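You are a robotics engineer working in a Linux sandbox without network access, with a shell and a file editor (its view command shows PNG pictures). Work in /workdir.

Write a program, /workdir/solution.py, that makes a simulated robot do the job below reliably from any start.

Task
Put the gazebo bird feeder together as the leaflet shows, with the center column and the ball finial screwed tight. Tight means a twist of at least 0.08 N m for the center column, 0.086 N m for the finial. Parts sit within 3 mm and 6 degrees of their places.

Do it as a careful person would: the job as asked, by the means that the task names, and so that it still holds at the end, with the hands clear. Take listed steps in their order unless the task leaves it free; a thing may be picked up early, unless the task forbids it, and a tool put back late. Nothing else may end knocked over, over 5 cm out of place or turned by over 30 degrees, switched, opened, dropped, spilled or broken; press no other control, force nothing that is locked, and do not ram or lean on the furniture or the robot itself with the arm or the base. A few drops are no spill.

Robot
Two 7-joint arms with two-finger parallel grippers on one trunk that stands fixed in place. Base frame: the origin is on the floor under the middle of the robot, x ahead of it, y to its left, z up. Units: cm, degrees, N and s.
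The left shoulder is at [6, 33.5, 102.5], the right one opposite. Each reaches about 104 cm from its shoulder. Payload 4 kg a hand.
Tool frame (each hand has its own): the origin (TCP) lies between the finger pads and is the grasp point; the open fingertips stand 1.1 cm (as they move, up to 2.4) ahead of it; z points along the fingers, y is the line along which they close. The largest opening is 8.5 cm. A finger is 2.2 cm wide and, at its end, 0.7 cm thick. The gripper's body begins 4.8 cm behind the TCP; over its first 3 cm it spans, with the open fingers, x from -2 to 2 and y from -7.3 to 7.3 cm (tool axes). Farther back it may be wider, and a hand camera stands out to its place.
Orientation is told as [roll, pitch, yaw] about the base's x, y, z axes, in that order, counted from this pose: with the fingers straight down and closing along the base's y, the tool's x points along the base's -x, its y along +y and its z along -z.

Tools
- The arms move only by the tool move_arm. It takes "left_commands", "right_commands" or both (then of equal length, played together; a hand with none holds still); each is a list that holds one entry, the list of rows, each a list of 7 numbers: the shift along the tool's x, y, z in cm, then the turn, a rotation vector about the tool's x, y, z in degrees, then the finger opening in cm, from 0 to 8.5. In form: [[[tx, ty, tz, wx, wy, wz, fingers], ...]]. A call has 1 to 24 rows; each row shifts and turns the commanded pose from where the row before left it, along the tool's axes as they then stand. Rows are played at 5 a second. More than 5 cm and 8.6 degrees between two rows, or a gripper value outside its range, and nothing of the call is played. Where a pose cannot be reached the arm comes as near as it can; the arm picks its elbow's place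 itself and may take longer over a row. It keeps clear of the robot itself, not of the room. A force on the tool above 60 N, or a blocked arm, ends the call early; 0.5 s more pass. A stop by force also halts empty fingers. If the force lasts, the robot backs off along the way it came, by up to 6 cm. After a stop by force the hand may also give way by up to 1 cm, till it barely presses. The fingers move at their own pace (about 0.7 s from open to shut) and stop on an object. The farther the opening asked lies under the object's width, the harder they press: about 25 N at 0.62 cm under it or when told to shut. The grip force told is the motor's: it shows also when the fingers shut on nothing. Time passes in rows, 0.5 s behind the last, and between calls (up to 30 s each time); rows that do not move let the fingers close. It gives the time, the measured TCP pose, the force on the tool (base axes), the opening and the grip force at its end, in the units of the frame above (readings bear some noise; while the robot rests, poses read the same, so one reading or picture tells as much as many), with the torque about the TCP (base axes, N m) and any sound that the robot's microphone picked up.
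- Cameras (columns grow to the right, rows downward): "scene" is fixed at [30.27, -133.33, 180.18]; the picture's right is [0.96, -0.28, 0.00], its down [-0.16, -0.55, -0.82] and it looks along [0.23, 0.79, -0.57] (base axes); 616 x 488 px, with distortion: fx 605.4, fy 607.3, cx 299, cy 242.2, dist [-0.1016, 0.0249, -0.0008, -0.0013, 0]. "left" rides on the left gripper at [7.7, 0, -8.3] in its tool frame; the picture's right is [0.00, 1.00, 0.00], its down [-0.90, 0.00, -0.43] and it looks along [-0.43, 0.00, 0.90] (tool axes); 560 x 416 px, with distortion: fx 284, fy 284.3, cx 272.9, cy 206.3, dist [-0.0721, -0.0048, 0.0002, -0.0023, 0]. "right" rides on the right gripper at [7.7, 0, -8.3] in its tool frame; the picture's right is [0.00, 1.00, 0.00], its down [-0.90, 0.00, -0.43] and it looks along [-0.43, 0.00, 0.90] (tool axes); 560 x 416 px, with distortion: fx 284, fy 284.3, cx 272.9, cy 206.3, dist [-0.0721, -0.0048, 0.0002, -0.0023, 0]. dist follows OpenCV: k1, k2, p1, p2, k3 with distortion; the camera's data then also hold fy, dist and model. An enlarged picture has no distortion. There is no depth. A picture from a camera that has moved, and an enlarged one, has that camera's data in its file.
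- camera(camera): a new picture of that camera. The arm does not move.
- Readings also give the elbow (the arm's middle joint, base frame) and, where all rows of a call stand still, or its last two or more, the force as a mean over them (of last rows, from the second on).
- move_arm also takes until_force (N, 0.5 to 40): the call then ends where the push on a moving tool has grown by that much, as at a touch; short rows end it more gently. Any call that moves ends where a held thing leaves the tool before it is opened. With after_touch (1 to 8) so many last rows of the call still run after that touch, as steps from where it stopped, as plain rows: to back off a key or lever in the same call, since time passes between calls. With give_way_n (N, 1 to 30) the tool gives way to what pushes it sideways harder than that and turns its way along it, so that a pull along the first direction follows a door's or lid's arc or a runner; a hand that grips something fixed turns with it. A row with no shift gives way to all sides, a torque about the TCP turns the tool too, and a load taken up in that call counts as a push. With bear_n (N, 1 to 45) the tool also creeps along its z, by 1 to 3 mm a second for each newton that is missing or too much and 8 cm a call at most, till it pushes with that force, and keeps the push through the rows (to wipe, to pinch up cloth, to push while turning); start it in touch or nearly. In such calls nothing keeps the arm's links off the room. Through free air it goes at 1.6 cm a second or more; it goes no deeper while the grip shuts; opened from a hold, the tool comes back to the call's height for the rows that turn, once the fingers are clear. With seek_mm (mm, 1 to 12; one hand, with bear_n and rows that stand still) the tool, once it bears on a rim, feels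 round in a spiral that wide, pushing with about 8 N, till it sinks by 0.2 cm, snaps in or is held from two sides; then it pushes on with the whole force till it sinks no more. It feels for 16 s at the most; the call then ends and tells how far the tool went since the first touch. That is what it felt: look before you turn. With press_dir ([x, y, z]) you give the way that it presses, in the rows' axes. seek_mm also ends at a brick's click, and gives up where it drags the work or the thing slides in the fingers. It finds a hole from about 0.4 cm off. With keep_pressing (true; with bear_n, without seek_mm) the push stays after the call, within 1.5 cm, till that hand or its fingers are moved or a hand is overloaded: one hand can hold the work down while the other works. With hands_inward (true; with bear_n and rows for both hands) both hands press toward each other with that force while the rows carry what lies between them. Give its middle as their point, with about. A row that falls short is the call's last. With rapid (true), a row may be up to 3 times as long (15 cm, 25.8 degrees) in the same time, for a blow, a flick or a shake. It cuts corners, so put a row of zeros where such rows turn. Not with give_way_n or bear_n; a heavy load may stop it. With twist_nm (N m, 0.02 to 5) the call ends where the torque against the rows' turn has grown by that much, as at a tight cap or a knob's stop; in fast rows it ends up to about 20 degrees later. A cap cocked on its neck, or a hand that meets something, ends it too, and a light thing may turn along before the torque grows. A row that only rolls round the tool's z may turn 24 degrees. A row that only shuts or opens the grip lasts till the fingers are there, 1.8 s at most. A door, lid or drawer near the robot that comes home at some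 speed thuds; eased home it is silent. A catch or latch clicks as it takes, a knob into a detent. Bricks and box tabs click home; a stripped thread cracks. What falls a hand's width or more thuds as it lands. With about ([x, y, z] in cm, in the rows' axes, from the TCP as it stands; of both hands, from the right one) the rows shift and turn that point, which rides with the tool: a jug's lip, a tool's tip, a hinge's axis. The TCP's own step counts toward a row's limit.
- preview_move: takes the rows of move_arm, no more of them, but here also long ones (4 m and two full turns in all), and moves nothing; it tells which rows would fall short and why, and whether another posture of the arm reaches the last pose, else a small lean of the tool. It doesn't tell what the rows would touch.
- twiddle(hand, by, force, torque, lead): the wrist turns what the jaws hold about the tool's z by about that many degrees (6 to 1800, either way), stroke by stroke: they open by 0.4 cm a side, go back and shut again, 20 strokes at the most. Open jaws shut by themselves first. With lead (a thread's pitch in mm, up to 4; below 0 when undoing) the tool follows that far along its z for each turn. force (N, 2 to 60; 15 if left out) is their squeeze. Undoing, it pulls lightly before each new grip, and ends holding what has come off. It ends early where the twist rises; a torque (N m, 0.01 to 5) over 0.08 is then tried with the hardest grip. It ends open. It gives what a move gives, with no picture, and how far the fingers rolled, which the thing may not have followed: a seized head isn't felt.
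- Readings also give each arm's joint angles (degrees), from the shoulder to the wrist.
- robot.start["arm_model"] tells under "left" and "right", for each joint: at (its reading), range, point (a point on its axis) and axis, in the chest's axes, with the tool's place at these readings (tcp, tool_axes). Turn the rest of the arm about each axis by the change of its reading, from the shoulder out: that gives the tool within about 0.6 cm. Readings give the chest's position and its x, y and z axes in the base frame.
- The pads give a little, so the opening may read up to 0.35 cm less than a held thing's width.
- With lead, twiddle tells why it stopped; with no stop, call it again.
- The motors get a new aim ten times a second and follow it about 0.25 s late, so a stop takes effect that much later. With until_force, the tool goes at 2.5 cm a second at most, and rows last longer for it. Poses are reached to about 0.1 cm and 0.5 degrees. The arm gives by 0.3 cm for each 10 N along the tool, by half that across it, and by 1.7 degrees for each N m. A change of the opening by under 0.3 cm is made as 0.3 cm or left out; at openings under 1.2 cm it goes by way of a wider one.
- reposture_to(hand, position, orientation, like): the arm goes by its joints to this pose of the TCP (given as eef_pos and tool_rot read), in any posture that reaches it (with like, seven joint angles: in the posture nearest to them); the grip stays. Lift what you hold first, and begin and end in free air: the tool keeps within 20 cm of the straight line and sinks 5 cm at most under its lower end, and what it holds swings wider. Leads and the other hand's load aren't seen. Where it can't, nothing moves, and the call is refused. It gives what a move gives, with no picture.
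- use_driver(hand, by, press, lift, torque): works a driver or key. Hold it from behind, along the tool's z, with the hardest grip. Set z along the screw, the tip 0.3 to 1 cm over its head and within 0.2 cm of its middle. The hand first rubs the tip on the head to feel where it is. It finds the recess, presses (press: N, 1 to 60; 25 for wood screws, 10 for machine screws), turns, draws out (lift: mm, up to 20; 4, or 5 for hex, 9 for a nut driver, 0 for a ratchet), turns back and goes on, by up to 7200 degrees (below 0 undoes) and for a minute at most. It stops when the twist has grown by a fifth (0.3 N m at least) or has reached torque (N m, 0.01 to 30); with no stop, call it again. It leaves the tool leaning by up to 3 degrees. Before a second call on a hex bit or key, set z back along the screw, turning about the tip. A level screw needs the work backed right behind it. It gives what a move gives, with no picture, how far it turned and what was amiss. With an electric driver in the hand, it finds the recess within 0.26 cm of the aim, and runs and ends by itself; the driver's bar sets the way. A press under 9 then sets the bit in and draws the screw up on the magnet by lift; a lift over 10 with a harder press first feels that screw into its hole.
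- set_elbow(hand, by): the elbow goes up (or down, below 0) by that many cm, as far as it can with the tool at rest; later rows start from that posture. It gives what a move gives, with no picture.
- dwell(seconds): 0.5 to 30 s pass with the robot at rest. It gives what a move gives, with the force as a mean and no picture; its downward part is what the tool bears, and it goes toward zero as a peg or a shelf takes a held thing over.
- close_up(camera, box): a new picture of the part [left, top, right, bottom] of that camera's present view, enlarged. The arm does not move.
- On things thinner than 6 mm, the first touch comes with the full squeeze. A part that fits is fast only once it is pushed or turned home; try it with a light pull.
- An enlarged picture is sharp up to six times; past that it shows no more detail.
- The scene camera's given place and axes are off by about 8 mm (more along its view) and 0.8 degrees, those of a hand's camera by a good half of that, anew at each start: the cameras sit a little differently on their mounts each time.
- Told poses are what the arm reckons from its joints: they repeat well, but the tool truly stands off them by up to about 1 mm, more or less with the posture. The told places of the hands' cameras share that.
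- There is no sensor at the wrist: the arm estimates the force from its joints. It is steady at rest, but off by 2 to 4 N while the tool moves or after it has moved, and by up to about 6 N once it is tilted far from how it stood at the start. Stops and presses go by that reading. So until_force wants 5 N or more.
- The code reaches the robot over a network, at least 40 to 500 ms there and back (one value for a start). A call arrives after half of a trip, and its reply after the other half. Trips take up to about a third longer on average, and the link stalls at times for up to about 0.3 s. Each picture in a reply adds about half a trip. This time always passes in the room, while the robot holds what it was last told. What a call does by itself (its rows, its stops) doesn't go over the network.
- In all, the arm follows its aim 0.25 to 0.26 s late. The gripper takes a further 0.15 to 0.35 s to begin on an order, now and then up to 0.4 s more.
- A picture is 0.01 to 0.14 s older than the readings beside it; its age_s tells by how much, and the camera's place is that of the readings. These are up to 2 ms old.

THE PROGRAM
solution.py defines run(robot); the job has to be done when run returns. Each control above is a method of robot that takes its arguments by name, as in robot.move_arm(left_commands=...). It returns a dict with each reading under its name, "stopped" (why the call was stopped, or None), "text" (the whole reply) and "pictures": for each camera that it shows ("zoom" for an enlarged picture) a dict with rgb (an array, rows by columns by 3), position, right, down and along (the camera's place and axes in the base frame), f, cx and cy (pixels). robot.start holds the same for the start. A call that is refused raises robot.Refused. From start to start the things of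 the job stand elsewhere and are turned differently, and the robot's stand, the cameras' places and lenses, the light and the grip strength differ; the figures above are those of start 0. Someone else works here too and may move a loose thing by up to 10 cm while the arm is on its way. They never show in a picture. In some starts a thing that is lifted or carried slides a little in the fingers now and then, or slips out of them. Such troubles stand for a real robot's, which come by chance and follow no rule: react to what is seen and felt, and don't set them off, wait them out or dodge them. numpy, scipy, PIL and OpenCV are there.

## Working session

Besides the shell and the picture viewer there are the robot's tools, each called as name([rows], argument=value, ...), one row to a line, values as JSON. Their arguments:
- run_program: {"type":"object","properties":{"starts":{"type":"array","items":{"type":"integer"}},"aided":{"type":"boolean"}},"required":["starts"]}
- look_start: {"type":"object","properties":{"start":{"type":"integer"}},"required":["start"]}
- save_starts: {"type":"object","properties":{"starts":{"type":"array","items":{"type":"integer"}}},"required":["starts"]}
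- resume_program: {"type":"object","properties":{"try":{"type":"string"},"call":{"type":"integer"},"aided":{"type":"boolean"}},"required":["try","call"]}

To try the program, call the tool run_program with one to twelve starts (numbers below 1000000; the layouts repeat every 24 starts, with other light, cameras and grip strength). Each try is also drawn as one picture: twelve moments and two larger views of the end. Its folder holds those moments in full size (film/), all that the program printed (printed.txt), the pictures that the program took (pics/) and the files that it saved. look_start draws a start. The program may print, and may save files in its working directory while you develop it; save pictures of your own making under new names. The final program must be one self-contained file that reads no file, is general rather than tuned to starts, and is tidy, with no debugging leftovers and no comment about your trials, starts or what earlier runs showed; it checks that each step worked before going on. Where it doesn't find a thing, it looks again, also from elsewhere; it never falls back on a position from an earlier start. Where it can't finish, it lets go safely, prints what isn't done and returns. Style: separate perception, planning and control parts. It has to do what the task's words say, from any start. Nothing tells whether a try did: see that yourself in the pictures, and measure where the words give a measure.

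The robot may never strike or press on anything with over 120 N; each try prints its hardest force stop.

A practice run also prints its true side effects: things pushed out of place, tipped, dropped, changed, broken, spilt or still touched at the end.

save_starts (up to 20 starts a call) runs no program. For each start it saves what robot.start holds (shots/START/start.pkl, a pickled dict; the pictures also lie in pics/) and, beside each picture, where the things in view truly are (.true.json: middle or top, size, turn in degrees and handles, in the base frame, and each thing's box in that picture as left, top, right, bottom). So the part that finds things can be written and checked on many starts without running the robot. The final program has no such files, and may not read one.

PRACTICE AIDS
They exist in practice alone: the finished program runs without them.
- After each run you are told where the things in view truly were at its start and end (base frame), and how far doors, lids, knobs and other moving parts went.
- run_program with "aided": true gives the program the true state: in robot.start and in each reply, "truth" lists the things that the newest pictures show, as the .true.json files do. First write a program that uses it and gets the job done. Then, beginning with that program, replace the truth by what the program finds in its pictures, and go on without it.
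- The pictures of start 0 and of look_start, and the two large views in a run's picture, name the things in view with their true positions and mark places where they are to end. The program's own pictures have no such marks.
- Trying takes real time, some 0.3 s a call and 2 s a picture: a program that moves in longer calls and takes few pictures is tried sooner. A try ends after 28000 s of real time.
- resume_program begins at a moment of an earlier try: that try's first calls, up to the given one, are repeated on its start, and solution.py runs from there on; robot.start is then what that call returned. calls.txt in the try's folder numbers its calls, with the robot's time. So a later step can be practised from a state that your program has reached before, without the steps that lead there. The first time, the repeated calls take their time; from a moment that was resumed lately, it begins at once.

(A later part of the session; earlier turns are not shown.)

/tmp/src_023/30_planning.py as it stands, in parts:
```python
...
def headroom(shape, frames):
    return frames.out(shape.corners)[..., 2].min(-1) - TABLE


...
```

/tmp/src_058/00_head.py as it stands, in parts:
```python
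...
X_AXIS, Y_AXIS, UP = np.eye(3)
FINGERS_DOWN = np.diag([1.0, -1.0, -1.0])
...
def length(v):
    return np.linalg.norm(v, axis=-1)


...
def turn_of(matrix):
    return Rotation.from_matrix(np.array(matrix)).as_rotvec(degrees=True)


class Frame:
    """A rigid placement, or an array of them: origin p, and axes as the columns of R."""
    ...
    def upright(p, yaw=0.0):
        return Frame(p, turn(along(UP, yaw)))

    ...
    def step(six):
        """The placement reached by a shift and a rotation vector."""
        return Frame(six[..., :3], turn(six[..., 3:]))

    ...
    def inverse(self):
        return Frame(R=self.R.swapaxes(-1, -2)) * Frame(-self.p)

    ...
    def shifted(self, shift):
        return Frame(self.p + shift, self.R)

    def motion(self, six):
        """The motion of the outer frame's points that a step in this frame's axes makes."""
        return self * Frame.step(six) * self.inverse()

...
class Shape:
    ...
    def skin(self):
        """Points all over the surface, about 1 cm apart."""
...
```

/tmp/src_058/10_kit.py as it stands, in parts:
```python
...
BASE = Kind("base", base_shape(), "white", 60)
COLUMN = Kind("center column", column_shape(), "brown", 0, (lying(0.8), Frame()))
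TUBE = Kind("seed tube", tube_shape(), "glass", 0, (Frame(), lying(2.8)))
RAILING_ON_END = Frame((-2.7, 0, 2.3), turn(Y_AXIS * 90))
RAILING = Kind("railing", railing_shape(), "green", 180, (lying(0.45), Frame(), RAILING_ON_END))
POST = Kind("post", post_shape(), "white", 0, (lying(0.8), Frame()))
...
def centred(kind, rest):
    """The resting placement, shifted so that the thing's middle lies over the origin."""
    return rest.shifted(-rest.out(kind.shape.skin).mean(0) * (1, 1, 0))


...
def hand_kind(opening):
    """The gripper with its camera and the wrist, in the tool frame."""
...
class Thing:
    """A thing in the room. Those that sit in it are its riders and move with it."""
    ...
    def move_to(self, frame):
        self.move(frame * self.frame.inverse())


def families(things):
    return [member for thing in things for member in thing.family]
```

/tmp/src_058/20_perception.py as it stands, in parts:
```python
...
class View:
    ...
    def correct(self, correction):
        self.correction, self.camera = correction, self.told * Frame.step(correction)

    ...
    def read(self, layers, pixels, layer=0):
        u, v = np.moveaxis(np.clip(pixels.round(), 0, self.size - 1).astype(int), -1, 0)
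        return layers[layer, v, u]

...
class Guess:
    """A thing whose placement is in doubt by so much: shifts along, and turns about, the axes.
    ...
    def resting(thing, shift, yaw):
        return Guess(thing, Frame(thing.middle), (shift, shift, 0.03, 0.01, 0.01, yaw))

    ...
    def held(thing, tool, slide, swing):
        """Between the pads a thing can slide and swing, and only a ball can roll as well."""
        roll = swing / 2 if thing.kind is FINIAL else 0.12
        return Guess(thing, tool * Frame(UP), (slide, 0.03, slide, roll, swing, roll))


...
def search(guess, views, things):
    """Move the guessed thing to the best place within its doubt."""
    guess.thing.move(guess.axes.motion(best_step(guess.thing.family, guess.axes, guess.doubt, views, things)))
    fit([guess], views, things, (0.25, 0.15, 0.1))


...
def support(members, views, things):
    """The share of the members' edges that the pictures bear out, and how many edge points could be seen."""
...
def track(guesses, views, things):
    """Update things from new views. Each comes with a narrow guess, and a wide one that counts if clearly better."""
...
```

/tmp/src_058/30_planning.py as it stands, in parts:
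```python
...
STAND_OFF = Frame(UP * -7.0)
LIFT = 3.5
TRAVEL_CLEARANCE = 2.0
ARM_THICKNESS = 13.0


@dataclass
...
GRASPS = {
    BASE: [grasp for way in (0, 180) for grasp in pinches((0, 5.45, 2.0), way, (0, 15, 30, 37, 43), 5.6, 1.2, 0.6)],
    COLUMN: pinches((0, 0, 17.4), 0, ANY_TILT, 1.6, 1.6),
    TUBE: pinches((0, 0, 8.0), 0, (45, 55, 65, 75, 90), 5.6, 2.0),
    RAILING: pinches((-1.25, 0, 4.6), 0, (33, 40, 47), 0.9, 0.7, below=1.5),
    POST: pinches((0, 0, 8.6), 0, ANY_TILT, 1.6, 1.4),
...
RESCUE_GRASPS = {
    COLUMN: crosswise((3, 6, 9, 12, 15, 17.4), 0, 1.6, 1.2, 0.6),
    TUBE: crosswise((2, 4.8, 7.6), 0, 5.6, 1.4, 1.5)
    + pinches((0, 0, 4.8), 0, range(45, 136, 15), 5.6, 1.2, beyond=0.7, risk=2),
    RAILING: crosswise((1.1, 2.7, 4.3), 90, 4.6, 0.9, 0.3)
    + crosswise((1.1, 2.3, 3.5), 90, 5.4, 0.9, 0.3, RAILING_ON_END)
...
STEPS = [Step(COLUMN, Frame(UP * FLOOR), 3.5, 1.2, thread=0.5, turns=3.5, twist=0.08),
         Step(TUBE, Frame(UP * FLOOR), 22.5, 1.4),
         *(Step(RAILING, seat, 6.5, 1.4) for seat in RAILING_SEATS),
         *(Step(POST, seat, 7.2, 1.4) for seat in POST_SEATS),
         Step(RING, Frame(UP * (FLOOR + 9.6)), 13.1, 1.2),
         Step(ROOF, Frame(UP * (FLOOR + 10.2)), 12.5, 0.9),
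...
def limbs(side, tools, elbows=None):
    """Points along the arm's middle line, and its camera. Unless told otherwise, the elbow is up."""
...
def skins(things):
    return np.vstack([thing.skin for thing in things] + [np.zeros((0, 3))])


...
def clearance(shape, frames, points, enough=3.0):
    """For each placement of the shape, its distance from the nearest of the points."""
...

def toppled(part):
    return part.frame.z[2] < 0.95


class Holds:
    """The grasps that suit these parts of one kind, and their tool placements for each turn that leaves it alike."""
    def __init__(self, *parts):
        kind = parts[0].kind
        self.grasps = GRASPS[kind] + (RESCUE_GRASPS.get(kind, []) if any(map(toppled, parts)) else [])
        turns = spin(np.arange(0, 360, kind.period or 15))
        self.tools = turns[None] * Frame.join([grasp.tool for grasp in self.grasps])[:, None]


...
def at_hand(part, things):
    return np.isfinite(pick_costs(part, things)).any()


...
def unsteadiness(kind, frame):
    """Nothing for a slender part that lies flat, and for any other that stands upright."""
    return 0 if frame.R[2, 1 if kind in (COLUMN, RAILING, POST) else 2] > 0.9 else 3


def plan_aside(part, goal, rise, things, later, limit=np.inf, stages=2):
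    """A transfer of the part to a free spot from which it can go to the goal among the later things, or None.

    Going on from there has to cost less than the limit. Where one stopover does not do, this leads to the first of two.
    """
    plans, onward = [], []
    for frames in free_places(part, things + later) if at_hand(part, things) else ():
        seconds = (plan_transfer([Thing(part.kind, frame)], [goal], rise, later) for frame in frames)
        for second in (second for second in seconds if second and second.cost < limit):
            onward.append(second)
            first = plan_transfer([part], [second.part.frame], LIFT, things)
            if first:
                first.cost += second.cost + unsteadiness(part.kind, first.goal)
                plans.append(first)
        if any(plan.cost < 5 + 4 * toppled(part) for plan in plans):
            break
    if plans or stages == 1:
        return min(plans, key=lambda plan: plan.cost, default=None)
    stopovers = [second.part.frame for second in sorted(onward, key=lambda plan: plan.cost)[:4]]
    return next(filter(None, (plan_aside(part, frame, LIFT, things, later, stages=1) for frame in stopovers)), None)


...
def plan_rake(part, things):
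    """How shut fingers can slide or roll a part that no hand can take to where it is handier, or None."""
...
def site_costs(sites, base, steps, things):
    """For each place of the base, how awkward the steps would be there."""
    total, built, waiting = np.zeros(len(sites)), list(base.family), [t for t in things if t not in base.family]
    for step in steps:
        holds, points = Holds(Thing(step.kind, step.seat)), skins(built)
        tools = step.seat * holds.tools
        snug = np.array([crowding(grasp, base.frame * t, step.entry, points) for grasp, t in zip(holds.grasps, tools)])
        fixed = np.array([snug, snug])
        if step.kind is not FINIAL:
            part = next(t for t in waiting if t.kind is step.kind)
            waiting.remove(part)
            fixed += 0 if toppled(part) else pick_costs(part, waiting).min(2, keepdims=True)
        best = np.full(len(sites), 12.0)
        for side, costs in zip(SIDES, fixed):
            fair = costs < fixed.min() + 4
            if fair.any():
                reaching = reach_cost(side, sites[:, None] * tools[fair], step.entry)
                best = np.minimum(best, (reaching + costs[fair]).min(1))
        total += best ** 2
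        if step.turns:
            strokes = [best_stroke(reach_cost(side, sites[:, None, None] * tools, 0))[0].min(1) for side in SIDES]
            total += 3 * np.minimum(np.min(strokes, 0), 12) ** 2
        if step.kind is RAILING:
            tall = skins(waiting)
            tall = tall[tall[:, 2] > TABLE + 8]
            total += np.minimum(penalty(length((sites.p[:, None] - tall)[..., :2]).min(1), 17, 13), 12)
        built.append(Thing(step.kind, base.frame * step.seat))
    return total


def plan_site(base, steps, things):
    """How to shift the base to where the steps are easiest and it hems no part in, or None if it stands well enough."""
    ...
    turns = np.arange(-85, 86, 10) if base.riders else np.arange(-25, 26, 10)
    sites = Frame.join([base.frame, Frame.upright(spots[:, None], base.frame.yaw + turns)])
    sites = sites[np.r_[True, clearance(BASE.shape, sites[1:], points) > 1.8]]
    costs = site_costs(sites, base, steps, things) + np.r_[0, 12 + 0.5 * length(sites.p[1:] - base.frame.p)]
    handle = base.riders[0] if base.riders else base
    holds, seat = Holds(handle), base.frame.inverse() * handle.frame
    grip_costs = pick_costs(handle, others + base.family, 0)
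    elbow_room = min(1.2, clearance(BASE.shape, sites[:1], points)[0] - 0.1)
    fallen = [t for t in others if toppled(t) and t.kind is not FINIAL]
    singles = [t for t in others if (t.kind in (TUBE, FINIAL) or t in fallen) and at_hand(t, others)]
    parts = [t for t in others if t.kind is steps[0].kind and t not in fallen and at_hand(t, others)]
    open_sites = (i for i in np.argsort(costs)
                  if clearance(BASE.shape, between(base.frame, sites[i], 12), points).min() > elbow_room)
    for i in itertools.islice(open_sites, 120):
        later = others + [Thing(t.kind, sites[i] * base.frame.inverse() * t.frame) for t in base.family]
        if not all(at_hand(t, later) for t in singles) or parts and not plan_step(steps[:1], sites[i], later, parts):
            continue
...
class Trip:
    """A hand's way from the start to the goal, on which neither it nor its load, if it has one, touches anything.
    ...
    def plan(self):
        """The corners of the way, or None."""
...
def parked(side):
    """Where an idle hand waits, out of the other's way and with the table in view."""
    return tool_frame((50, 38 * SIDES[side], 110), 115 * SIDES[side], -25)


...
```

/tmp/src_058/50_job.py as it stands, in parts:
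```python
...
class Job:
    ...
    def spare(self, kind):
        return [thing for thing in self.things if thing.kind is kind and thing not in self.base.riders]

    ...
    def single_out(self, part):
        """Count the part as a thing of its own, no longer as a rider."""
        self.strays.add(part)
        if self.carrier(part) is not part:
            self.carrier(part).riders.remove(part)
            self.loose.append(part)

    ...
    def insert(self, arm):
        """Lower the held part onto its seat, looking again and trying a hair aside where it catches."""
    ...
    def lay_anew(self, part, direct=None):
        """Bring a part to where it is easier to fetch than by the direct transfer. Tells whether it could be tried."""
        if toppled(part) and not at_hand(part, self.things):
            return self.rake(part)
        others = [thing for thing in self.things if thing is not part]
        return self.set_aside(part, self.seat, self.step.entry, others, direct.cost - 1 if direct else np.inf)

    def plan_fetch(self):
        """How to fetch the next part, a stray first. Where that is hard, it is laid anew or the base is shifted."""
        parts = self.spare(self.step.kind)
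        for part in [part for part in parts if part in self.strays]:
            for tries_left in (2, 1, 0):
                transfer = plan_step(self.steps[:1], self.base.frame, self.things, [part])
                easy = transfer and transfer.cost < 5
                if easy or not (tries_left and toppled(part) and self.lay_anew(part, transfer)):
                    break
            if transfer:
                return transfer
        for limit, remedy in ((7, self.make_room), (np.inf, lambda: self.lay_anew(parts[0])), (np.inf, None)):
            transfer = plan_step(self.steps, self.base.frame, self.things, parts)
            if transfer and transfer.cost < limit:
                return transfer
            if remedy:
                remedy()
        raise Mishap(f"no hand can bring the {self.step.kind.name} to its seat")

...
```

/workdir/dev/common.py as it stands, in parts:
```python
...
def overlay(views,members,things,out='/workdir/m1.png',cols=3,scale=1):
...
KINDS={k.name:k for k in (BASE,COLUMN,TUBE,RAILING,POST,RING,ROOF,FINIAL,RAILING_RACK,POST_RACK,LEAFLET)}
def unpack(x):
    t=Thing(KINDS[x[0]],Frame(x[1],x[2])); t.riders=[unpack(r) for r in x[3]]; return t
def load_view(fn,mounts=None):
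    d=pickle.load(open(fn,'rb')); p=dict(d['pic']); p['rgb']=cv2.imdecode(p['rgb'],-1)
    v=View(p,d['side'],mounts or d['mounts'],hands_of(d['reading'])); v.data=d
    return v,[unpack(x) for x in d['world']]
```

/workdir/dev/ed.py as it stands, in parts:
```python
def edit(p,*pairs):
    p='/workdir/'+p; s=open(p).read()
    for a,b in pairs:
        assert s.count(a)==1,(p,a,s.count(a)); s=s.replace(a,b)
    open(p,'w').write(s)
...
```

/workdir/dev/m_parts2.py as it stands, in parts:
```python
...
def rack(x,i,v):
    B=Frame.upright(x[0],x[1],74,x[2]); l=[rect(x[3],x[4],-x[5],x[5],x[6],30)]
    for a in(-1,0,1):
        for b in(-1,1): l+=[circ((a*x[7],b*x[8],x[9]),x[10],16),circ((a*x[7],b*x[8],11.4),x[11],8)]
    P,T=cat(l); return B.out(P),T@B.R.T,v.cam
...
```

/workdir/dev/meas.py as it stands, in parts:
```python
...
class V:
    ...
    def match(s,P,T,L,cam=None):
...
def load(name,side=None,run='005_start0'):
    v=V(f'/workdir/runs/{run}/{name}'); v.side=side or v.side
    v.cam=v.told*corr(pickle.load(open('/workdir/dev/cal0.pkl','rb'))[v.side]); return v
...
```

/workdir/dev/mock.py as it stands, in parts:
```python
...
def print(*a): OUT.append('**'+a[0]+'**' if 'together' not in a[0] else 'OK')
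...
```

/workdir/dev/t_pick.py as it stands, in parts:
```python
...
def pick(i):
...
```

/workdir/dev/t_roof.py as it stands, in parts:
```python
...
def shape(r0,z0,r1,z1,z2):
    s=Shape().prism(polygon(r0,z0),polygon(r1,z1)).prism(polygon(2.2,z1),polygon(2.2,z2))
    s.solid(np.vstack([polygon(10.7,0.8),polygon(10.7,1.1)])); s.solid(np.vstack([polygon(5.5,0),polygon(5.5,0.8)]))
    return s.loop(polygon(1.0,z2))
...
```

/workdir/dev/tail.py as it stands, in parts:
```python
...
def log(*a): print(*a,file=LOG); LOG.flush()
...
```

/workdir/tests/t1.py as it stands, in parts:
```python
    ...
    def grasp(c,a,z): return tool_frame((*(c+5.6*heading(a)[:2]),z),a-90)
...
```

```bash
cd /workdir && ls dev && cat dev/t_hard.py
```

```text
cal0.pkl
common.py
drops.py
drops_025.json
drops_026.json
ed.py
ends.py
falls
fs.py
hard.pkl
held.py
ins.py
legs.py
m24.py
m_base.py
m_base2.py
m_parts.py
m_parts2.py
meas.py
mock.py
mr.py
noway_33372.pkl
noway_33500.pkl
ov.py
pics.py
rect.py
regs.py
sheet.py
slides.py
st.py
t_186.py
t_219.py
t_219b.py
t_219c.py
t_219d.py
t_219e.py
t_219f.py
t_230.py
t_230b.py
t_aside.py
t_basereach.py
t_cal.py
t_disc.py
t_fall.py
t_find.py
t_find2.py
t_gauge.py
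t_hard.py
t_held.py
t_ik.py
t_ik2.py
t_insp.py
t_leaf.py
t_noway.py
t_pick.py
t_plan.py
t_post.py
t_rail.py
t_reach.py
t_reg.py
t_reg2.py
t_reg3.py
t_reg4.py
t_ringreach.py
t_roll.py
t_roof.py
t_self.py
t_survey.py
t_table.py
t_v.py
t_wedge.py
t_why.py
tail.py
twist.py
twist2.py
twist3.py
worlds.pkl
worlds.py
x_drop.py
x_far.py
x_flip.py
x_force.py
x_open.py
x_rake.py
x_swung.py
x_tq.py
x_tq2.py
x_tq3.py
# hard railing trips: python3 dev/t_hard.py make | test
exec(open('/workdir/dev/common.py').read())
if sys.argv[1]=='make':
    W=pickle.load(open('/workdir/dev/worlds.pkl','rb')); rng=np.random.default_rng(1); cases=[]
    st=pickle.load(open('/workdir/runs/055_start186/s0258.pkl','rb'))
    while len(cases)<14:
        k=list(W)[rng.integers(len(W))]; loose=[unpack(x) for x in W[k] if x[0] not in('seed tube','finial')] if cases else [unpack(x) for x in st['world']]
        base=next(t for t in loose if t.kind is BASE)
        if cases:
            base.frame=Frame.upright((rng.uniform(61,68),rng.uniform(-14,16),74),rng.uniform(0,60)); rack=next(t for t in loose if t.kind is POST_RACK); rack.riders.pop(0)
            if clearance(BASE.shape,base.frame[None],skins(families([t for t in loose if t is not base])))[0]<1.8: continue
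            base.riders=[Thing(s.kind,base.frame*s.seat) for s in STEPS[:2]]
        things=families(loose); parts=[t for t in things if t.kind is RAILING]
        trs=[plan_step([STEPS[2+i]],base.frame,things,parts[:3]) for i in range(6)] if cases else [plan_step(STEPS[2:],base.frame,things,parts)]
        trs=[t for t in trs if t and t.cost>5.5]
        if trs:
            tr=max(trs,key=lambda t:t.cost); print(k,tr.side,tr.cost,flush=True)
            fr=lambda f:(np.array(f.p),np.array(f.R))
            cases.append((tr.side,fr(tr.pick),fr(tr.place),fr(tr.part.frame),[(t.kind.name,*fr(t.frame)) for t in things if t is not tr.part],tr.cost))
    pickle.dump(cases,open('/workdir/dev/hard.pkl','wb'))
else:
    if len(sys.argv)>2: exec(open(sys.argv[2]).read())
    tot=0
    for side,pick,place,part,things,cost in pickle.load(open('/workdir/dev/hard.pkl','rb')):
        o='left' if side=='right' else 'right'; ts=[]
        for n,p,R in things: t=Thing(KINDS[n],Frame(p,R)); t.riders=[]; ts.append(t)
        T=Trip(side,Frame(*pick).shifted(UP*3.5),Frame(*place).shifted(UP*6.5),hand_kind(1.6).shape,Thing(RAILING,Frame(*part).shifted(UP*3.5)),ts+[Thing(hand_kind(8.5),parked(o))],limbs(o,parked(o)))
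        T.safer=lambda r:r; out=[]
        for i in range(3):
            t0=time.time(); r=T.plan(); tot+=time.time()-t0
            out.append('NONE' if r is None else ('' if T.strict else 'L')+'%d/%.0f'%(len(r),effort(Frame.join([T.ends[0],r])[:-1],r).sum()))
        print(side,'%.1f'%cost,T.room_at_ends,*out,flush=True)
    print('time',tot)
```

```bash
cd /workdir && cat dev/t_held.py | head -40; cat > dev/t_230c.py <<'E'
exec(open('/workdir/dev/common.py').read())
run='059_start230'
vs=[load_view(f'/workdir/runs/{run}/v{n:04d}.pkl') for n in (246,247)]
w=vs[0][1]; views=[v for v,_ in vs]; things=families(w); t=next(t for t in w if t.kind is TUBE); tool=views[0].hands[0].frame; exp=t.frame
base=next(t for t in w if t.kind is BASE)
ax=tool*Frame(UP)
def show(tag):
    d=ax.inverse()*t.frame*exp.inverse()*ax
    print(tag,d.p,turn_of(d.R).round(1),['%.2f/%d'%support([t],[v],things) for v in views])
show('exp')
for i in range(6):
    t.move_to(exp); 
    for v in views: v.correct(v.mounts[v.side])
    track([(Guess.resting(base, 0.15, 1), Guess.resting(base, 0.8, 12)),(Guess.held(t,tool,.06,.6),Guess.held(t,tool,.5,6))],views,things); show('track')
for sl,sw in ((.5,6),(.8,8),(1.2,4)):
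  for i in range(4):
    t.move_to(exp)
    search(Guess.held(t,tool,sl,sw),views,things); show(f'search {sl} {sw}')
E
python3 dev/t_230c.py
```

```text
import sys; sys.path.insert(0,'/workdir/dev')
from common import *
ref,world0=load_view('/workdir/runs/050_start20/v0053.pkl')
for pair in (('v0001','v0002'),('v0008','v0009')):
    world=load_view('/workdir/runs/050_start20/v0053.pkl')[1]
    mounts=dict(ref.mounts)
    views=[load_view(f'/workdir/runs/051_start20/{n}.pkl',mounts)[0] for n in pair]
    part=next(t for t in world if t.kind is FINIAL); things=families(world); tool=views[0].hands[0].frame
    part.move(tool*ref.hands[0].frame.inverse())
    print('before',part.frame.p,part.frame.z,support([part],views,things))
    t=time.time(); s=find_held(part,tool,views,things); print('after',part.frame.p,part.frame.z,s,support([part],views,things),headroom(FINIAL.shape,part.frame),time.time()-t)
overlay(views,[part],things,scale=1)
exp [0. 0. 0.] [ 0. -0.  0.] ['0.51/74', '0.18/60']
track [0.2  0.07 0.17] [ 0.  17.1  0. ] ['0.74/66', '0.60/73']
track [0.15 0.06 0.18] [-0.  17.4  0. ] ['0.71/66', '0.64/72']
track [-0.26  0.05 -0.01] [ 0.  15.5  0.1] ['0.67/64', '0.56/57']
track [0.22 0.06 0.17] [-0.1 16.7 -0. ] ['0.76/66', '0.60/72']
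track [0.22 0.06 0.17] [ 0. 17.  0.] ['0.76/66', '0.62/73']
track [0.29 0.   0.35] [-0.  16.   0.1] ['0.68/72', '0.53/79']
search 0.5 6 [0.27 0.03 0.18] [ 0.1 14.8 -0.1] ['0.75/68', '0.62/65']
search 0.5 6 [0.19 0.03 0.17] [ 0.1 15.7  0.1] ['0.70/66', '0.66/61']
search 0.5 6 [0.23 0.02 0.17] [-0.1 15.3 -0.1] ['0.74/66', '0.62/64']
search 0.5 6 [0.51 0.03 0.2 ] [-0.  14.  -0.1] ['0.70/73', '0.56/75']
search 0.8 8 [0.27 0.03 0.18] [ 0.1 14.9 -0.2] ['0.74/69', '0.65/66']
search 0.8 8 [0.28 0.02 0.18] [-0.  14.7 -0.1] ['0.74/69', '0.60/65']
search 0.8 8 [0.18 0.03 0.18] [ 0. 16.  0.] ['0.73/66', '0.66/61']
search 0.8 8 [0.25 0.05 0.16] [ 0.  15.5 -0.1] ['0.70/67', '0.67/66']
search 1.2 4 [2.53 0.02 1.  ] [ 0.1 15.4 -0.3] ['0.93/71', '0.65/115']
search 1.2 4 [2.43 0.02 0.91] [-0.1 12.2 -0.2] ['0.83/76', '0.55/112']
search 1.2 4 [2.45 0.03 0.75] [ 0.   9.9 -0. ] ['0.81/79', '0.50/110']
search 1.2 4 [2.45 0.03 0.82] [ 0.  11.2  0.1] ['0.81/78', '0.55/110']
```

```bash
cd /workdir && cat >> dev/t_230c.py <<'E'
best=[]
for x in np.arange(-3,3.1,1):
  for z in (-1,0,1):
    t.move_to(ax.motion(np.r_[x,0,z,0,12,0])*exp)
    search(Guess.held(t,tool,.5,6),views,things); s,c=support([t],views,things); best.append(((s-.55)*c,t.frame)); show(f'from {x} {z}')
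t.move_to(max(best,key=lambda b:b[0])[1]); show('best'); print(t.frame.p,np.degrees(t.frame.z), (t.frame.inverse()*tool).p)
overlay(views,[t],things,scale=1.3)
E
python3 dev/t_230c.py | tail -24
```

```text
search 1.2 4 [2.45 0.03 0.82] [ 0.  11.2  0.1] ['0.81/78', '0.55/110']
from -3.0 -1 [-2.95  0.04 -0.87] [-0.1 16.3  0.1] ['0.54/56', '0.56/41']
from -3.0 0 [-1.95  0.05 -0.43] [ 0.  17.5  0. ] ['0.70/46', '0.64/47']
from -3.0 1 [-1.94 -0.   -0.28] [ 0.  18.8  0.2] ['0.77/47', '0.66/47']
from -2.0 -1 [-1.95  0.04 -0.43] [ 0.  17.6  0. ] ['0.70/46', '0.64/47']
from -2.0 0 [-1.18  0.05 -0.17] [-0.  17.8 -0. ] ['0.72/57', '0.67/51']
from -2.0 1 [-1.23  0.06 -0.18] [ 0.1 17.9 -0. ] ['0.72/54', '0.67/51']
from -1.0 -1 [-0.77  0.04 -0.17] [-0.1 16.1  0.1] ['0.63/59', '0.68/53']
from -1.0 0 [-0.42  0.04 -0.04] [ 0.  15.7  0.1] ['0.69/61', '0.64/56']
from -1.0 1 [0.3  0.01 0.34] [ 0.  15.9 -0.1] ['0.72/72', '0.60/77']
from 0.0 -1 [0.23 0.04 0.16] [ 0.  15.5 -0. ] ['0.71/66', '0.66/62']
from 0.0 0 [0.22 0.03 0.16] [-0.  15.9  0. ] ['0.71/66', '0.66/64']
from 0.0 1 [0.2  0.04 0.18] [-0.1 15.7 -0.1] ['0.71/66', '0.66/62']
from 1.0 -1 [0.22 0.04 0.16] [ 0.1 15.5 -0. ] ['0.73/66', '0.68/63']
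from 1.0 0 [0.18 0.03 0.17] [-0.1 16.   0.1] ['0.74/66', '0.63/62']
from 1.0 1 [ 2.47 -0.02  1.14] [-0.1 17.2  0.1] ['0.90/72', '0.75/117']
from 2.0 -1 [0.49 0.06 0.2 ] [ 0.2 15.7  0. ] ['0.67/73', '0.57/82']
from 2.0 0 [2.64 0.06 1.  ] [-0.  17.2 -0. ] ['0.96/69', '0.80/114']
from 2.0 1 [2.53 0.02 1.09] [ 0.  17.2 -0. ] ['0.96/70', '0.78/115']
from 3.0 -1 [2.45 0.02 0.98] [-0.1 13.7 -0.1] ['0.85/71', '0.58/113']
from 3.0 0 [2.63 0.04 1.  ] [-0.1 17.1 -0.1] ['0.96/70', '0.80/114']
from 3.0 1 [2.65 0.05 0.99] [-0.1 17.3  0.1] ['0.96/69', '0.78/115']
best [2.63 0.04 1.  ] [-0.1 17.1 -0.1] ['0.96/70', '0.76/115']
[63.65  3.4  95.28] [ -0.08 -17.16  54.67] [-0.21  0.27 10.64]
```

View /workdir/m1.png

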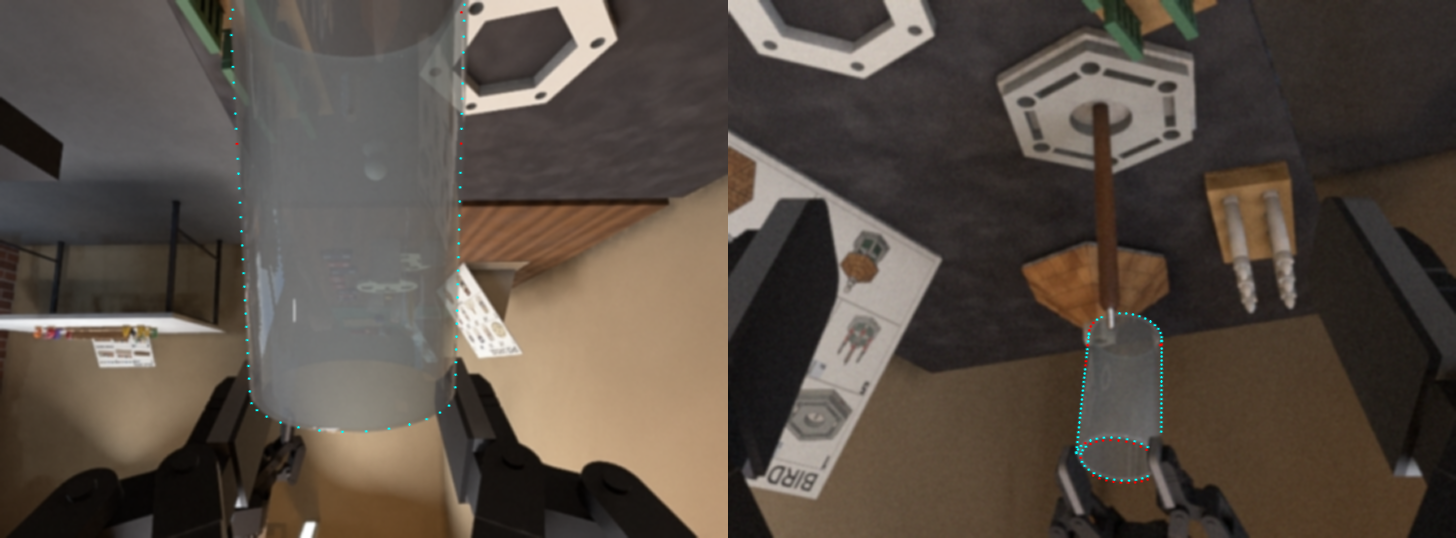

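```bash
cd /workdir && nproc && free -g | head -2 && cat > dev/t_dry.py <<'E'
exec(open('/workdir/dev/common.py').read())
# t_dry.py kind stance seed n : a stray (the last of its kind) lands near its way; does plan_fetch find a way?
kind=KINDS[sys.argv[1]]; stance=sys.argv[2]; seed=int(sys.argv[3])
S=[]
for f in sorted(glob.glob('/workdir/runs/05[34569]_*/s0*.pkl')):
    s=pickle.load(open(f,'rb'))
    if s['steps'] and STEPS[s['steps'][0]].kind is kind and s['part'] is None and len(s['world'])>=4 and not s['missing'] and (len(s['steps'])==1 or STEPS[s['steps'][1]].kind is not kind): S.append(s)
class Dry(Job):
    def __init__(self,s):
        self.loose=[unpack(x) for x in s['world']]; self.missing=[]; self.steps=[STEPS[i] for i in s['steps']]
        self.base=next(t for t in self.loose if t.kind is BASE); self.strays=set(); self.acts=[]
    def check(self,tr,rise):
        o='left' if tr.side=='right' else 'right'; ts=[t for t in self.things if t is not tr.part]+[Thing(hand_kind(8.5),parked(o))]
        if TRIPS:
            a=Trip(tr.side,parked(tr.side),tr.pick*STAND_OFF,hand_kind(8.5).shape,None,ts+[tr.part],limbs(o,parked(o))).plan()
            T=Trip(tr.side,tr.pick.shifted(UP*LIFT),tr.place.shifted(UP*rise),hand_kind(round(tr.grasp.width,1)).shape,Thing(tr.part.kind,tr.part.frame.shifted(UP*LIFT)),ts,limbs(o,parked(o))); T.safer=lambda r:r
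            if a is None: self.acts.append('NOWAY-to')
            if T.plan() is None: self.acts.append('NOWAY')
    def set_aside(self,part,goal,rise,later,limit=np.inf):
        tr=plan_aside(part,goal,rise,self.things,later,limit)
        if tr: self.check(tr,LIFT); self.single_out(part); part.move_to(tr.goal); self.acts.append('aside(%s,%s)'%(part.kind.name[:4],'up' if tr.goal.z[2]>.9 else 'lie'))
        return bool(tr)
    def rake(self,part):
        tr=plan_rake(part,self.things)
        if tr: part.move_to(tr.goal); self.acts.append('rake')
        return bool(tr)
    def make_room(self):
        shift=plan_site(self.base,self.steps,self.things)
        if shift: self.base.move_to(shift.goal); self.acts.append('shift')
TRIPS=os.environ.get('TRIPS')
H=kind.shape.skin[:,2].max()
REST={'up':Frame(),'down':Frame(UP*H,FINGERS_DOWN),'lie':next((r for r in kind.rests if r.z[2]<.5),None),'end':RAILING_ON_END}[stance]
tally={}
for n in range(int(sys.argv[4])):
    rng=np.random.default_rng([seed,n]); job=Dry(S[rng.integers(len(S))]); part=job.spare(kind)[0]; job.single_out(part)
    pts=skins(t for t in job.things if t is not part); start=part.frame.p
    while True:
        u=rng.uniform(); p=start*(1-u)+job.base.frame.p*u+rng.normal(0,7,3)+(4,0,0); p[2]=74
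        f=Frame.upright(p,rng.uniform(0,360))*centred(kind,REST)
        if clearance(kind.shape,f[None],pts)[0]>0.1 and p[0]>50 and length(p-job.base.frame.p)>8.7: break
    part.frame=f; t0=time.time(); gap=clearance(kind.shape,f[None],pts,20.)[0]; o='LOST'
    for attempt in range(3):
        k=len(job.acts)
        try: tr=job.plan_fetch(); job.check(tr,job.step.entry); o='ok' if not any('NOWAY' in a for a in job.acts) else 'noway'; break
        except Mishap:
            tr=None
            if len(job.acts)==k: break
    print(n,o,f.p.round(),'gap %.1f'%gap,*job.acts,tr and 'cost %.1f g%d'%(tr.cost,next(i for i,g in enumerate(GRASPS[kind]+RESCUE_GRASPS.get(kind,[])) if g is tr.grasp)),'%.0fs'%(time.time()-t0),flush=True)
    tally[o]=tally.get(o,0)+1
print(kind.name,stance,tally)
E
(timeout 560 python3 dev/t_dry.py railing up 1 24 > /tmp/d1.txt & timeout 560 python3 dev/t_dry.py post up 1 16 > /tmp/d2.txt & timeout 560 python3 dev/t_dry.py railing down 1 16 > /tmp/d3.txt; wait); cat /tmp/d1.txt /tmp/d2.txt /tmp/d3.txt
```

```text
2
               total        used        free      shared  buff/cache   available
Mem:               3           0           3           0           0           3
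0 ok [70. -4. 74.] gap 0.3 shift cost 3.9 g2 8s
1 ok [ 75. -12.  74.] gap 1.2 shift cost 4.5 g2 7s
2 ok [ 68. -10.  74.] gap 6.0 cost 9.8 g4 0s
3 ok [ 71. -20.  74.] gap 4.7 shift cost 5.7 g0 8s
4 ok [77. -5. 74.] gap 4.3 cost 4.5 g0 0s
5 ok [78.  4. 74.] gap 4.3 shift cost 4.1 g0 5s
6 ok [51. -3. 74.] gap 0.9 cost 4.4 g3 0s
7 ok [74. 16. 74.] gap 5.9 cost 3.9 g4 0s
8 ok [ 77. -12.  74.] gap 0.5 shift cost 4.7 g2 6s
9 ok [ 70. -16.  74.] gap 4.6 cost 2.9 g2 0s
10 ok [70. -2. 74.] gap 1.6 cost 2.6 g2 0s
11 LOST [77. 15. 74.] gap 6.0 None 5s
12 ok [72.  2. 74.] gap 0.9 cost 3.3 g2 0s
13 ok [ 62. -18.  74.] gap 0.1 cost 3.9 g2 0s
14 ok [67. 12. 74.] gap 2.4 cost 8.3 g0 0s
15 LOST [91. -5. 74.] gap 3.7 None 9s
16 ok [ 69. -18.  74.] gap 5.4 shift cost 7.1 g5 6s
17 ok [ 71. -18.  74.] gap 6.2 cost 3.1 g2 0s
18 ok [79.  7. 74.] gap 2.7 shift cost 2.9 g2 4s
19 ok [ 62. -22.  74.] gap 0.9 cost 7.7 g5 0s
20 ok [ 67. -20.  74.] gap 4.3 cost 3.2 g2 0s
21 ok [65. -7. 74.] gap 0.8 cost 2.6 g2 0s
22 ok [ 67. -20.  74.] gap 1.8 cost 3.1 g2 0s
23 ok [62. -7. 74.] gap 0.7 cost 6.1 g2 0s
railing up {'ok': 22, 'LOST': 2}
0 ok [67. -4. 74.] gap 0.9 cost 1.2 g4 0s
1 ok [63. 21. 74.] gap 0.6 cost 1.5 g4 1s
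2 ok [68.  7. 74.] gap 4.7 shift cost 0.9 g4 8s
3 ok [66. 17. 74.] gap 5.6 cost 1.0 g4 1s
4 ok [63. 19. 74.] gap 0.5 cost 0.5 g4 1s
5 ok [78. -2. 74.] gap 5.0 cost 0.9 g4 1s
6 ok [70. 11. 74.] gap 1.7 cost 2.0 g2 1s
7 ok [68. 35. 74.] gap 3.1 cost 1.6 g2 1s
8 ok [72. 17. 74.] gap 4.4 cost 1.7 g6 0s
9 ok [70. 25. 74.] gap 2.5 cost 0.6 g4 1s
10 ok [57. 11. 74.] gap 2.9 cost 0.4 g2 1s
11 ok [58. 14. 74.] gap 0.7 cost 1.0 g4 1s
12 ok [75.  8. 74.] gap 4.6 cost 1.7 g4 1s
13 ok [71. 21. 74.] gap 5.6 cost 0.7 g4 1s
14 ok [65. 13. 74.] gap 1.6 cost 2.0 g2 1s
15 ok [84. 24. 74.] gap 5.8 cost 3.3 g6 0s
post up {'ok': 16}
0 ok [71. -8. 79.] gap 3.9 aside(rail,lie) cost 4.6 g3 20s
1 ok [ 75. -12.  79.] gap 1.5 aside(rail,lie) aside(rail,up) cost 6.7 g5 19s
2 ok [ 68. -11.  79.] gap 6.0 aside(rail,lie) cost 10.1 g4 19s
3 ok [ 71. -20.  79.] gap 4.7 aside(rail,lie) cost 4.9 g3 15s
4 ok [ 61. -19.  79.] gap 0.3 aside(rail,lie) aside(rail,lie) cost 3.2 g3 19s
5 ok [78.  3. 79.] gap 4.3 aside(rail,lie) aside(rail,up) cost 2.2 g2 39s
6 ok [51. -3. 79.] gap 0.4 aside(rail,lie) cost 2.0 g27 5s
7 ok [73. 16. 79.] gap 5.9 aside(rail,lie) cost 3.0 g2 9s
8 LOST [ 76. -12.  79.] gap 0.5 rake shift None 323s
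9 ok [59. -3. 79.] gap 0.4 aside(rail,lie) cost 4.4 g3 15s
10 ok [69. -2. 79.] gap 1.0 aside(rail,lie) cost 2.8 g2 13s
11 ok [60. 12. 79.] gap 0.7 aside(rail,lie) cost 3.0 g2 19s
12 ok [73.  2. 79.] gap 1.4 aside(rail,lie) cost 2.7 g2 21s
13 ok [ 62. -17.  79.] gap 0.3 aside(rail,lie) cost 4.4 g3 15s
```

```bash
cd /workdir && grep -n "toppled" src/*.py && python3 - <<'E'
import sys; sys.path.insert(0,'dev')
from ed import edit
edit('src/30_planning.py',
('''def toppled(part):
    return part.frame.z[2] < 0.95
''','''def astray(part):
    """Whether the part lies or leans, or stands on the bare table though it came in a rack."""
    return part.frame.z[2] < 0.95 or part.kind in SLENDER and headroom(part.kind.shape, part.frame) < 0.3
'''),
('any(map(toppled, parts))','any(map(astray, parts))'),
('frame.R[2, 1 if kind in (COLUMN, RAILING, POST) else 2]','frame.R[2, 1 if kind in SLENDER else 2]'),
('5 + 4 * toppled(part)','5 + 4 * astray(part)'),
('holds, points = Holds(Thing(step.kind, step.seat)), skins(built)','fitted = Thing(step.kind, base.frame * step.seat)\n        holds, points = Holds(fitted), skins(built)'),
('built.append(Thing(step.kind, base.frame * step.seat))','built.append(fitted)'),
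('0 if toppled(part) else','0 if astray(part) else'),
('if toppled(t) and t.kind','if astray(t) and t.kind'),
('ARM_THICKNESS = 13.0\n','ARM_THICKNESS = 13.0\nSLENDER = (COLUMN, RAILING, POST)\n'))
edit('src/50_job.py',
('if toppled(part) and not at_hand(part, self.things):','if part in self.loose and not at_hand(part, self.things):'),
('tries_left and toppled(part) and','tries_left and astray(part) and'))
E
grep -n "toppled" src/*.py dev/tail.py; cat dev/ed.py
(timeout 570 python3 dev/t_dry.py railing up 1 24 > /tmp/d1.txt & timeout 570 python3 dev/t_dry.py railing up 2 30 > /tmp/d2.txt ; wait); cat /tmp/d1.txt /tmp/d2.txt
```

```text
src/30_planning.py:181:def toppled(part):
src/30_planning.py:190:        self.grasps = GRASPS[kind] + (RESCUE_GRASPS.get(kind, []) if any(map(toppled, parts)) else [])
src/30_planning.py:322:        if any(plan.cost < 5 + 4 * toppled(part) for plan in plans):
src/30_planning.py:407:            fixed += 0 if toppled(part) else pick_costs(part, waiting).min(2, keepdims=True)
src/30_planning.py:441:    fallen = [t for t in others if toppled(t) and t.kind is not FINIAL]
src/50_job.py:364:        if toppled(part) and not at_hand(part, self.things):
src/50_job.py:376:                if easy or not (tries_left and toppled(part) and self.lay_anew(part, transfer)):
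def edit(p,*pairs):
    p='/workdir/'+p; s=open(p).read()
    for a,b in pairs:
        assert s.count(a)==1,(p,a,s.count(a)); s=s.replace(a,b)
    open(p,'w').write(s)
def cut(f,a,b,new):
    s=open(f).read(); i=s.index(a); j=s.index(b,i); open(f,'w').write(s[:i]+new+s[j:])
0 ok [70. -4. 74.] gap 0.3 aside(rail,up) cost 2.9 g2 3s
1 ok [ 75. -12.  74.] gap 1.2 aside(rail,up) cost 6.9 g5 20s
2 ok [ 68. -10.  74.] gap 6.0 cost 9.8 g4 10s
3 ok [ 71. -20.  74.] gap 4.7 aside(rail,up) cost 2.5 g3 4s
4 ok [77. -5. 74.] gap 4.3 cost 4.5 g0 0s
5 ok [78.  4. 74.] gap 4.3 aside(rail,up) cost 2.5 g3 4s
6 ok [51. -3. 74.] gap 0.9 cost 1.8 g27 0s
7 ok [74. 16. 74.] gap 5.9 cost 3.9 g4 0s
8 ok [ 77. -12.  74.] gap 0.5 rake aside(rail,up) cost 6.1 g3 14s
9 ok [ 70. -16.  74.] gap 4.6 cost 2.9 g2 0s
10 ok [70. -2. 74.] gap 1.6 cost 2.6 g2 0s
11 ok [77. 15. 74.] gap 6.0 aside(rail,up) cost 3.1 g2 13s
12 ok [72.  2. 74.] gap 0.9 cost 3.3 g2 0s
13 ok [ 62. -18.  74.] gap 0.1 cost 3.9 g2 0s
14 ok [67. 12. 74.] gap 2.4 aside(rail,up) cost 2.5 g3 4s
15 ok [91. -5. 74.] gap 3.7 rake aside(rail,lie) cost 5.1 g26 6s
16 ok [ 69. -18.  74.] gap 5.4 aside(rail,up) cost 3.5 g2 3s
17 ok [ 71. -18.  74.] gap 6.2 cost 3.1 g2 0s
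18 ok [79.  7. 74.] gap 2.7 aside(rail,up) cost 2.5 g3 18s
19 ok [ 62. -22.  74.] gap 0.9 aside(rail,up) cost 6.6 g5 28s
20 ok [ 67. -20.  74.] gap 4.3 cost 3.2 g2 0s
21 ok [65. -7. 74.] gap 0.8 cost 2.6 g2 0s
22 ok [ 67. -20.  74.] gap 1.8 cost 3.1 g2 0s
23 ok [62. -7. 74.] gap 0.7 aside(rail,up) cost 3.3 g2 5s
railing up {'ok': 24}
0 ok [77. 16. 74.] gap 7.2 cost 3.1 g2 0s
1 ok [72. 10. 74.] gap 1.4 aside(rail,up) cost 3.1 g2 6s
2 ok [69. -7. 74.] gap 0.7 aside(rail,up) cost 2.6 g2 3s
3 ok [ 75. -26.  74.] gap 0.9 aside(rail,up) cost 2.4 g3 4s
4 ok [73.  6. 74.] gap 1.1 aside(rail,up) cost 2.3 g3 10s
5 ok [77.  2. 74.] gap 3.5 cost 4.2 g0 0s
6 ok [ 71. -16.  74.] gap 3.1 cost 4.3 g2 0s
7 ok [64. -0. 74.] gap 0.2 cost 3.7 g2 0s
8 ok [ 64. -16.  74.] gap 0.6 aside(rail,up) cost 6.7 g5 19s
9 ok [ 62. -24.  74.] gap 0.6 cost 3.3 g3 0s
10 ok [75. 13. 74.] gap 7.0 cost 3.0 g2 0s
11 ok [82. -2. 74.] gap 0.1 rake aside(rail,up) cost 3.6 g2 10s
12 ok [ 76. -14.  74.] gap 8.5 cost 3.9 g2 0s
13 ok [79.  9. 74.] gap 6.6 cost 3.5 g2 0s
14 ok [76. -0. 74.] gap 2.9 aside(rail,up) cost 2.5 g3 4s
15 ok [ 70. -23.  74.] gap 4.9 aside(rail,up) cost 2.4 g3 4s
16 ok [78.  1. 74.] gap 5.2 cost 4.1 g2 0s
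17 ok [ 78. -11.  74.] gap 0.8 aside(rail,up) cost 3.4 g2 11s
18 ok [66. -9. 74.] gap 0.2 aside(rail,up) cost 3.0 g2 4s
19 ok [ 65. -33.  74.] gap 0.3 cost 3.8 g3 0s
20 ok [ 62. -21.  74.] gap 0.6 aside(rail,up) cost 3.6 g2 3s
21 ok [70. -2. 74.] gap 1.2 aside(rail,up) cost 2.6 g2 3s
22 ok [ 70. -10.  74.] gap 4.0 cost 3.2 g2 0s
23 ok [ 72. -10.  74.] gap 5.9 aside(rail,up) cost 1.6 g27 5s
24 ok [ 74. -22.  74.] gap 4.7 aside(rail,up) cost 3.6 g2 11s
25 ok [71. -8. 74.] gap 0.4 aside(rail,up) cost 2.6 g2 4s
26 ok [ 63. -25.  74.] gap 2.3 aside(rail,up) cost 2.6 g3 8s
27 ok [53. -8. 74.] gap 0.1 aside(rail,up) cost 4.0 g2 5s
28 ok [ 68. -12.  74.] gap 5.2 aside(rail,up) cost 3.0 g2 3s
29 ok [ 52. -27.  74.] gap 0.6 cost 4.5 g2 0s
railing up {'ok': 30}
```

```bash
cd /workdir && cat > /tmp/dry_all.sh <<'E'
cd /workdir; export TRIPS=1
for a in "railing up 3 12" "railing lie 3 14" "post up 3 8" "post lie 3 10" "finial up 3 10" "finial lie 3 10"; do python3 dev/t_dry.py $a; done > /tmp/d1.txt 2>&1
for a in "seed_tube up 3 10" "seed_tube down 3 6" "seed_tube lie 3 10" "eave_ring up 3 14" "eave_ring down 3 6" "roof up 3 14" "center_column lie 3 8" "railing end 3 6"; do python3 dev/t_dry.py $a; done > /tmp/d2.txt 2>&1
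E
sed -i 's/kind=KINDS\[sys.argv\[1\]\]; stance/kind=KINDS[sys.argv[1].replace("_"," ")]; stance/' dev/t_dry.py
cp -r src /tmp/src_dry; SRC=/tmp/src_dry nohup bash /tmp/dry_all.sh >/dev/null 2>&1 &
cat > dev/corpus.py <<'E'
import re,glob,pickle,numpy as np,os
out=[]
for f in sorted(glob.glob('/workdir/runs/*/log.txt')):
    run=f.split('/')[-2]
    if int(run[:3])<23: continue
    looks=[];ctx='';first=False
    for l in open(f):
        m=re.match(r'(\d+) +look ([lr])',l)
        if m:
            n=int(m[1]); looks=looks+[n] if looks and looks[-1]==n-1 else [n]; continue
        if l.startswith('#'): ctx=l.split()[1]; first=True
        m=re.match(r"  track (.+?) \[.*moved \[(.*?)\] \[(.*?)\] sup \[(.*?)\]",l)
        if m and ctx in('insert','put_down') and m[1]!='base' and os.path.exists(f'/workdir/runs/{run}/v{looks[0]:04d}.pkl'):
            d=np.array(m[2].split(),float); r=np.array(m[3].split(),float); s=[tuple(map(float,x)) for x in re.findall(r'([\d.]+)/(\d+)',m[4])]
            c=sum(b for a,b in s); out.append((run,tuple(looks),m[1],np.linalg.norm(d),np.linalg.norm(r),sum(a*b for a,b in s)/max(c,1),c,first)); first=False
pickle.dump(out,open('/workdir/dev/corpus.pkl','wb')); print(len(out))
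for k in sorted({o[2] for o in out}):
    x=[o for o in out if o[2]==k and int(o[0][:3])>=40]; print(k,len(x),'support pct',np.percentile([o[5] for o in x],[1,5,25,50,75]).round(2),'count',np.percentile([o[6] for o in x],[1,5,50]))
for o in out:
    if o[7] and (o[3]>.7 or o[4]>6): print(o[0],o[1],o[2],'%.2f %.1f sup %.2f/%d'%o[3:7])
E
python3 dev/corpus.py | tail -90
```

```text
2981
center column 91 support pct [0.85 0.88 0.92 0.95 0.96] count [130.8 151.  163. ]
eave ring 98 support pct [0.92 0.93 0.95 0.97 0.98] count [317.97 344.85 430.  ]
finial 102 support pct [0.68 0.7  0.77 0.81 0.83] count [69. 72. 81.]
post 610 support pct [0.67 0.76 0.84 0.89 0.92] count [40. 53. 86.]
railing 649 support pct [0.69 0.78 0.85 0.89 0.92] count [33.  49.4 87. ]
roof 98 support pct [0.79 0.81 0.86 0.9  0.93] count [293.74 315.55 382.5 ]
seed tube 108 support pct [0.65 0.82 0.87 0.9  0.93] count [118.  124.  181.5]
023_start53 (571, 572) roof 0.81 1.4 sup 0.84/317
025_start72 (630, 631) post 3.12 20.6 sup 0.79/106
026_start73 (70, 71) center column 3.14 11.1 sup 0.75/164
053_start166 (855, 856) roof 0.93 0.7 sup 0.81/379
053_start169 (287, 288) railing 0.85 6.6 sup 0.98/71
056_start208 (463, 464) railing 0.75 6.2 sup 0.91/112
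059_start230 (246, 247) seed tube 2.20 17.3 sup 0.65/142
059_start230 (562, 563) railing 0.73 5.4 sup 0.88/122
```

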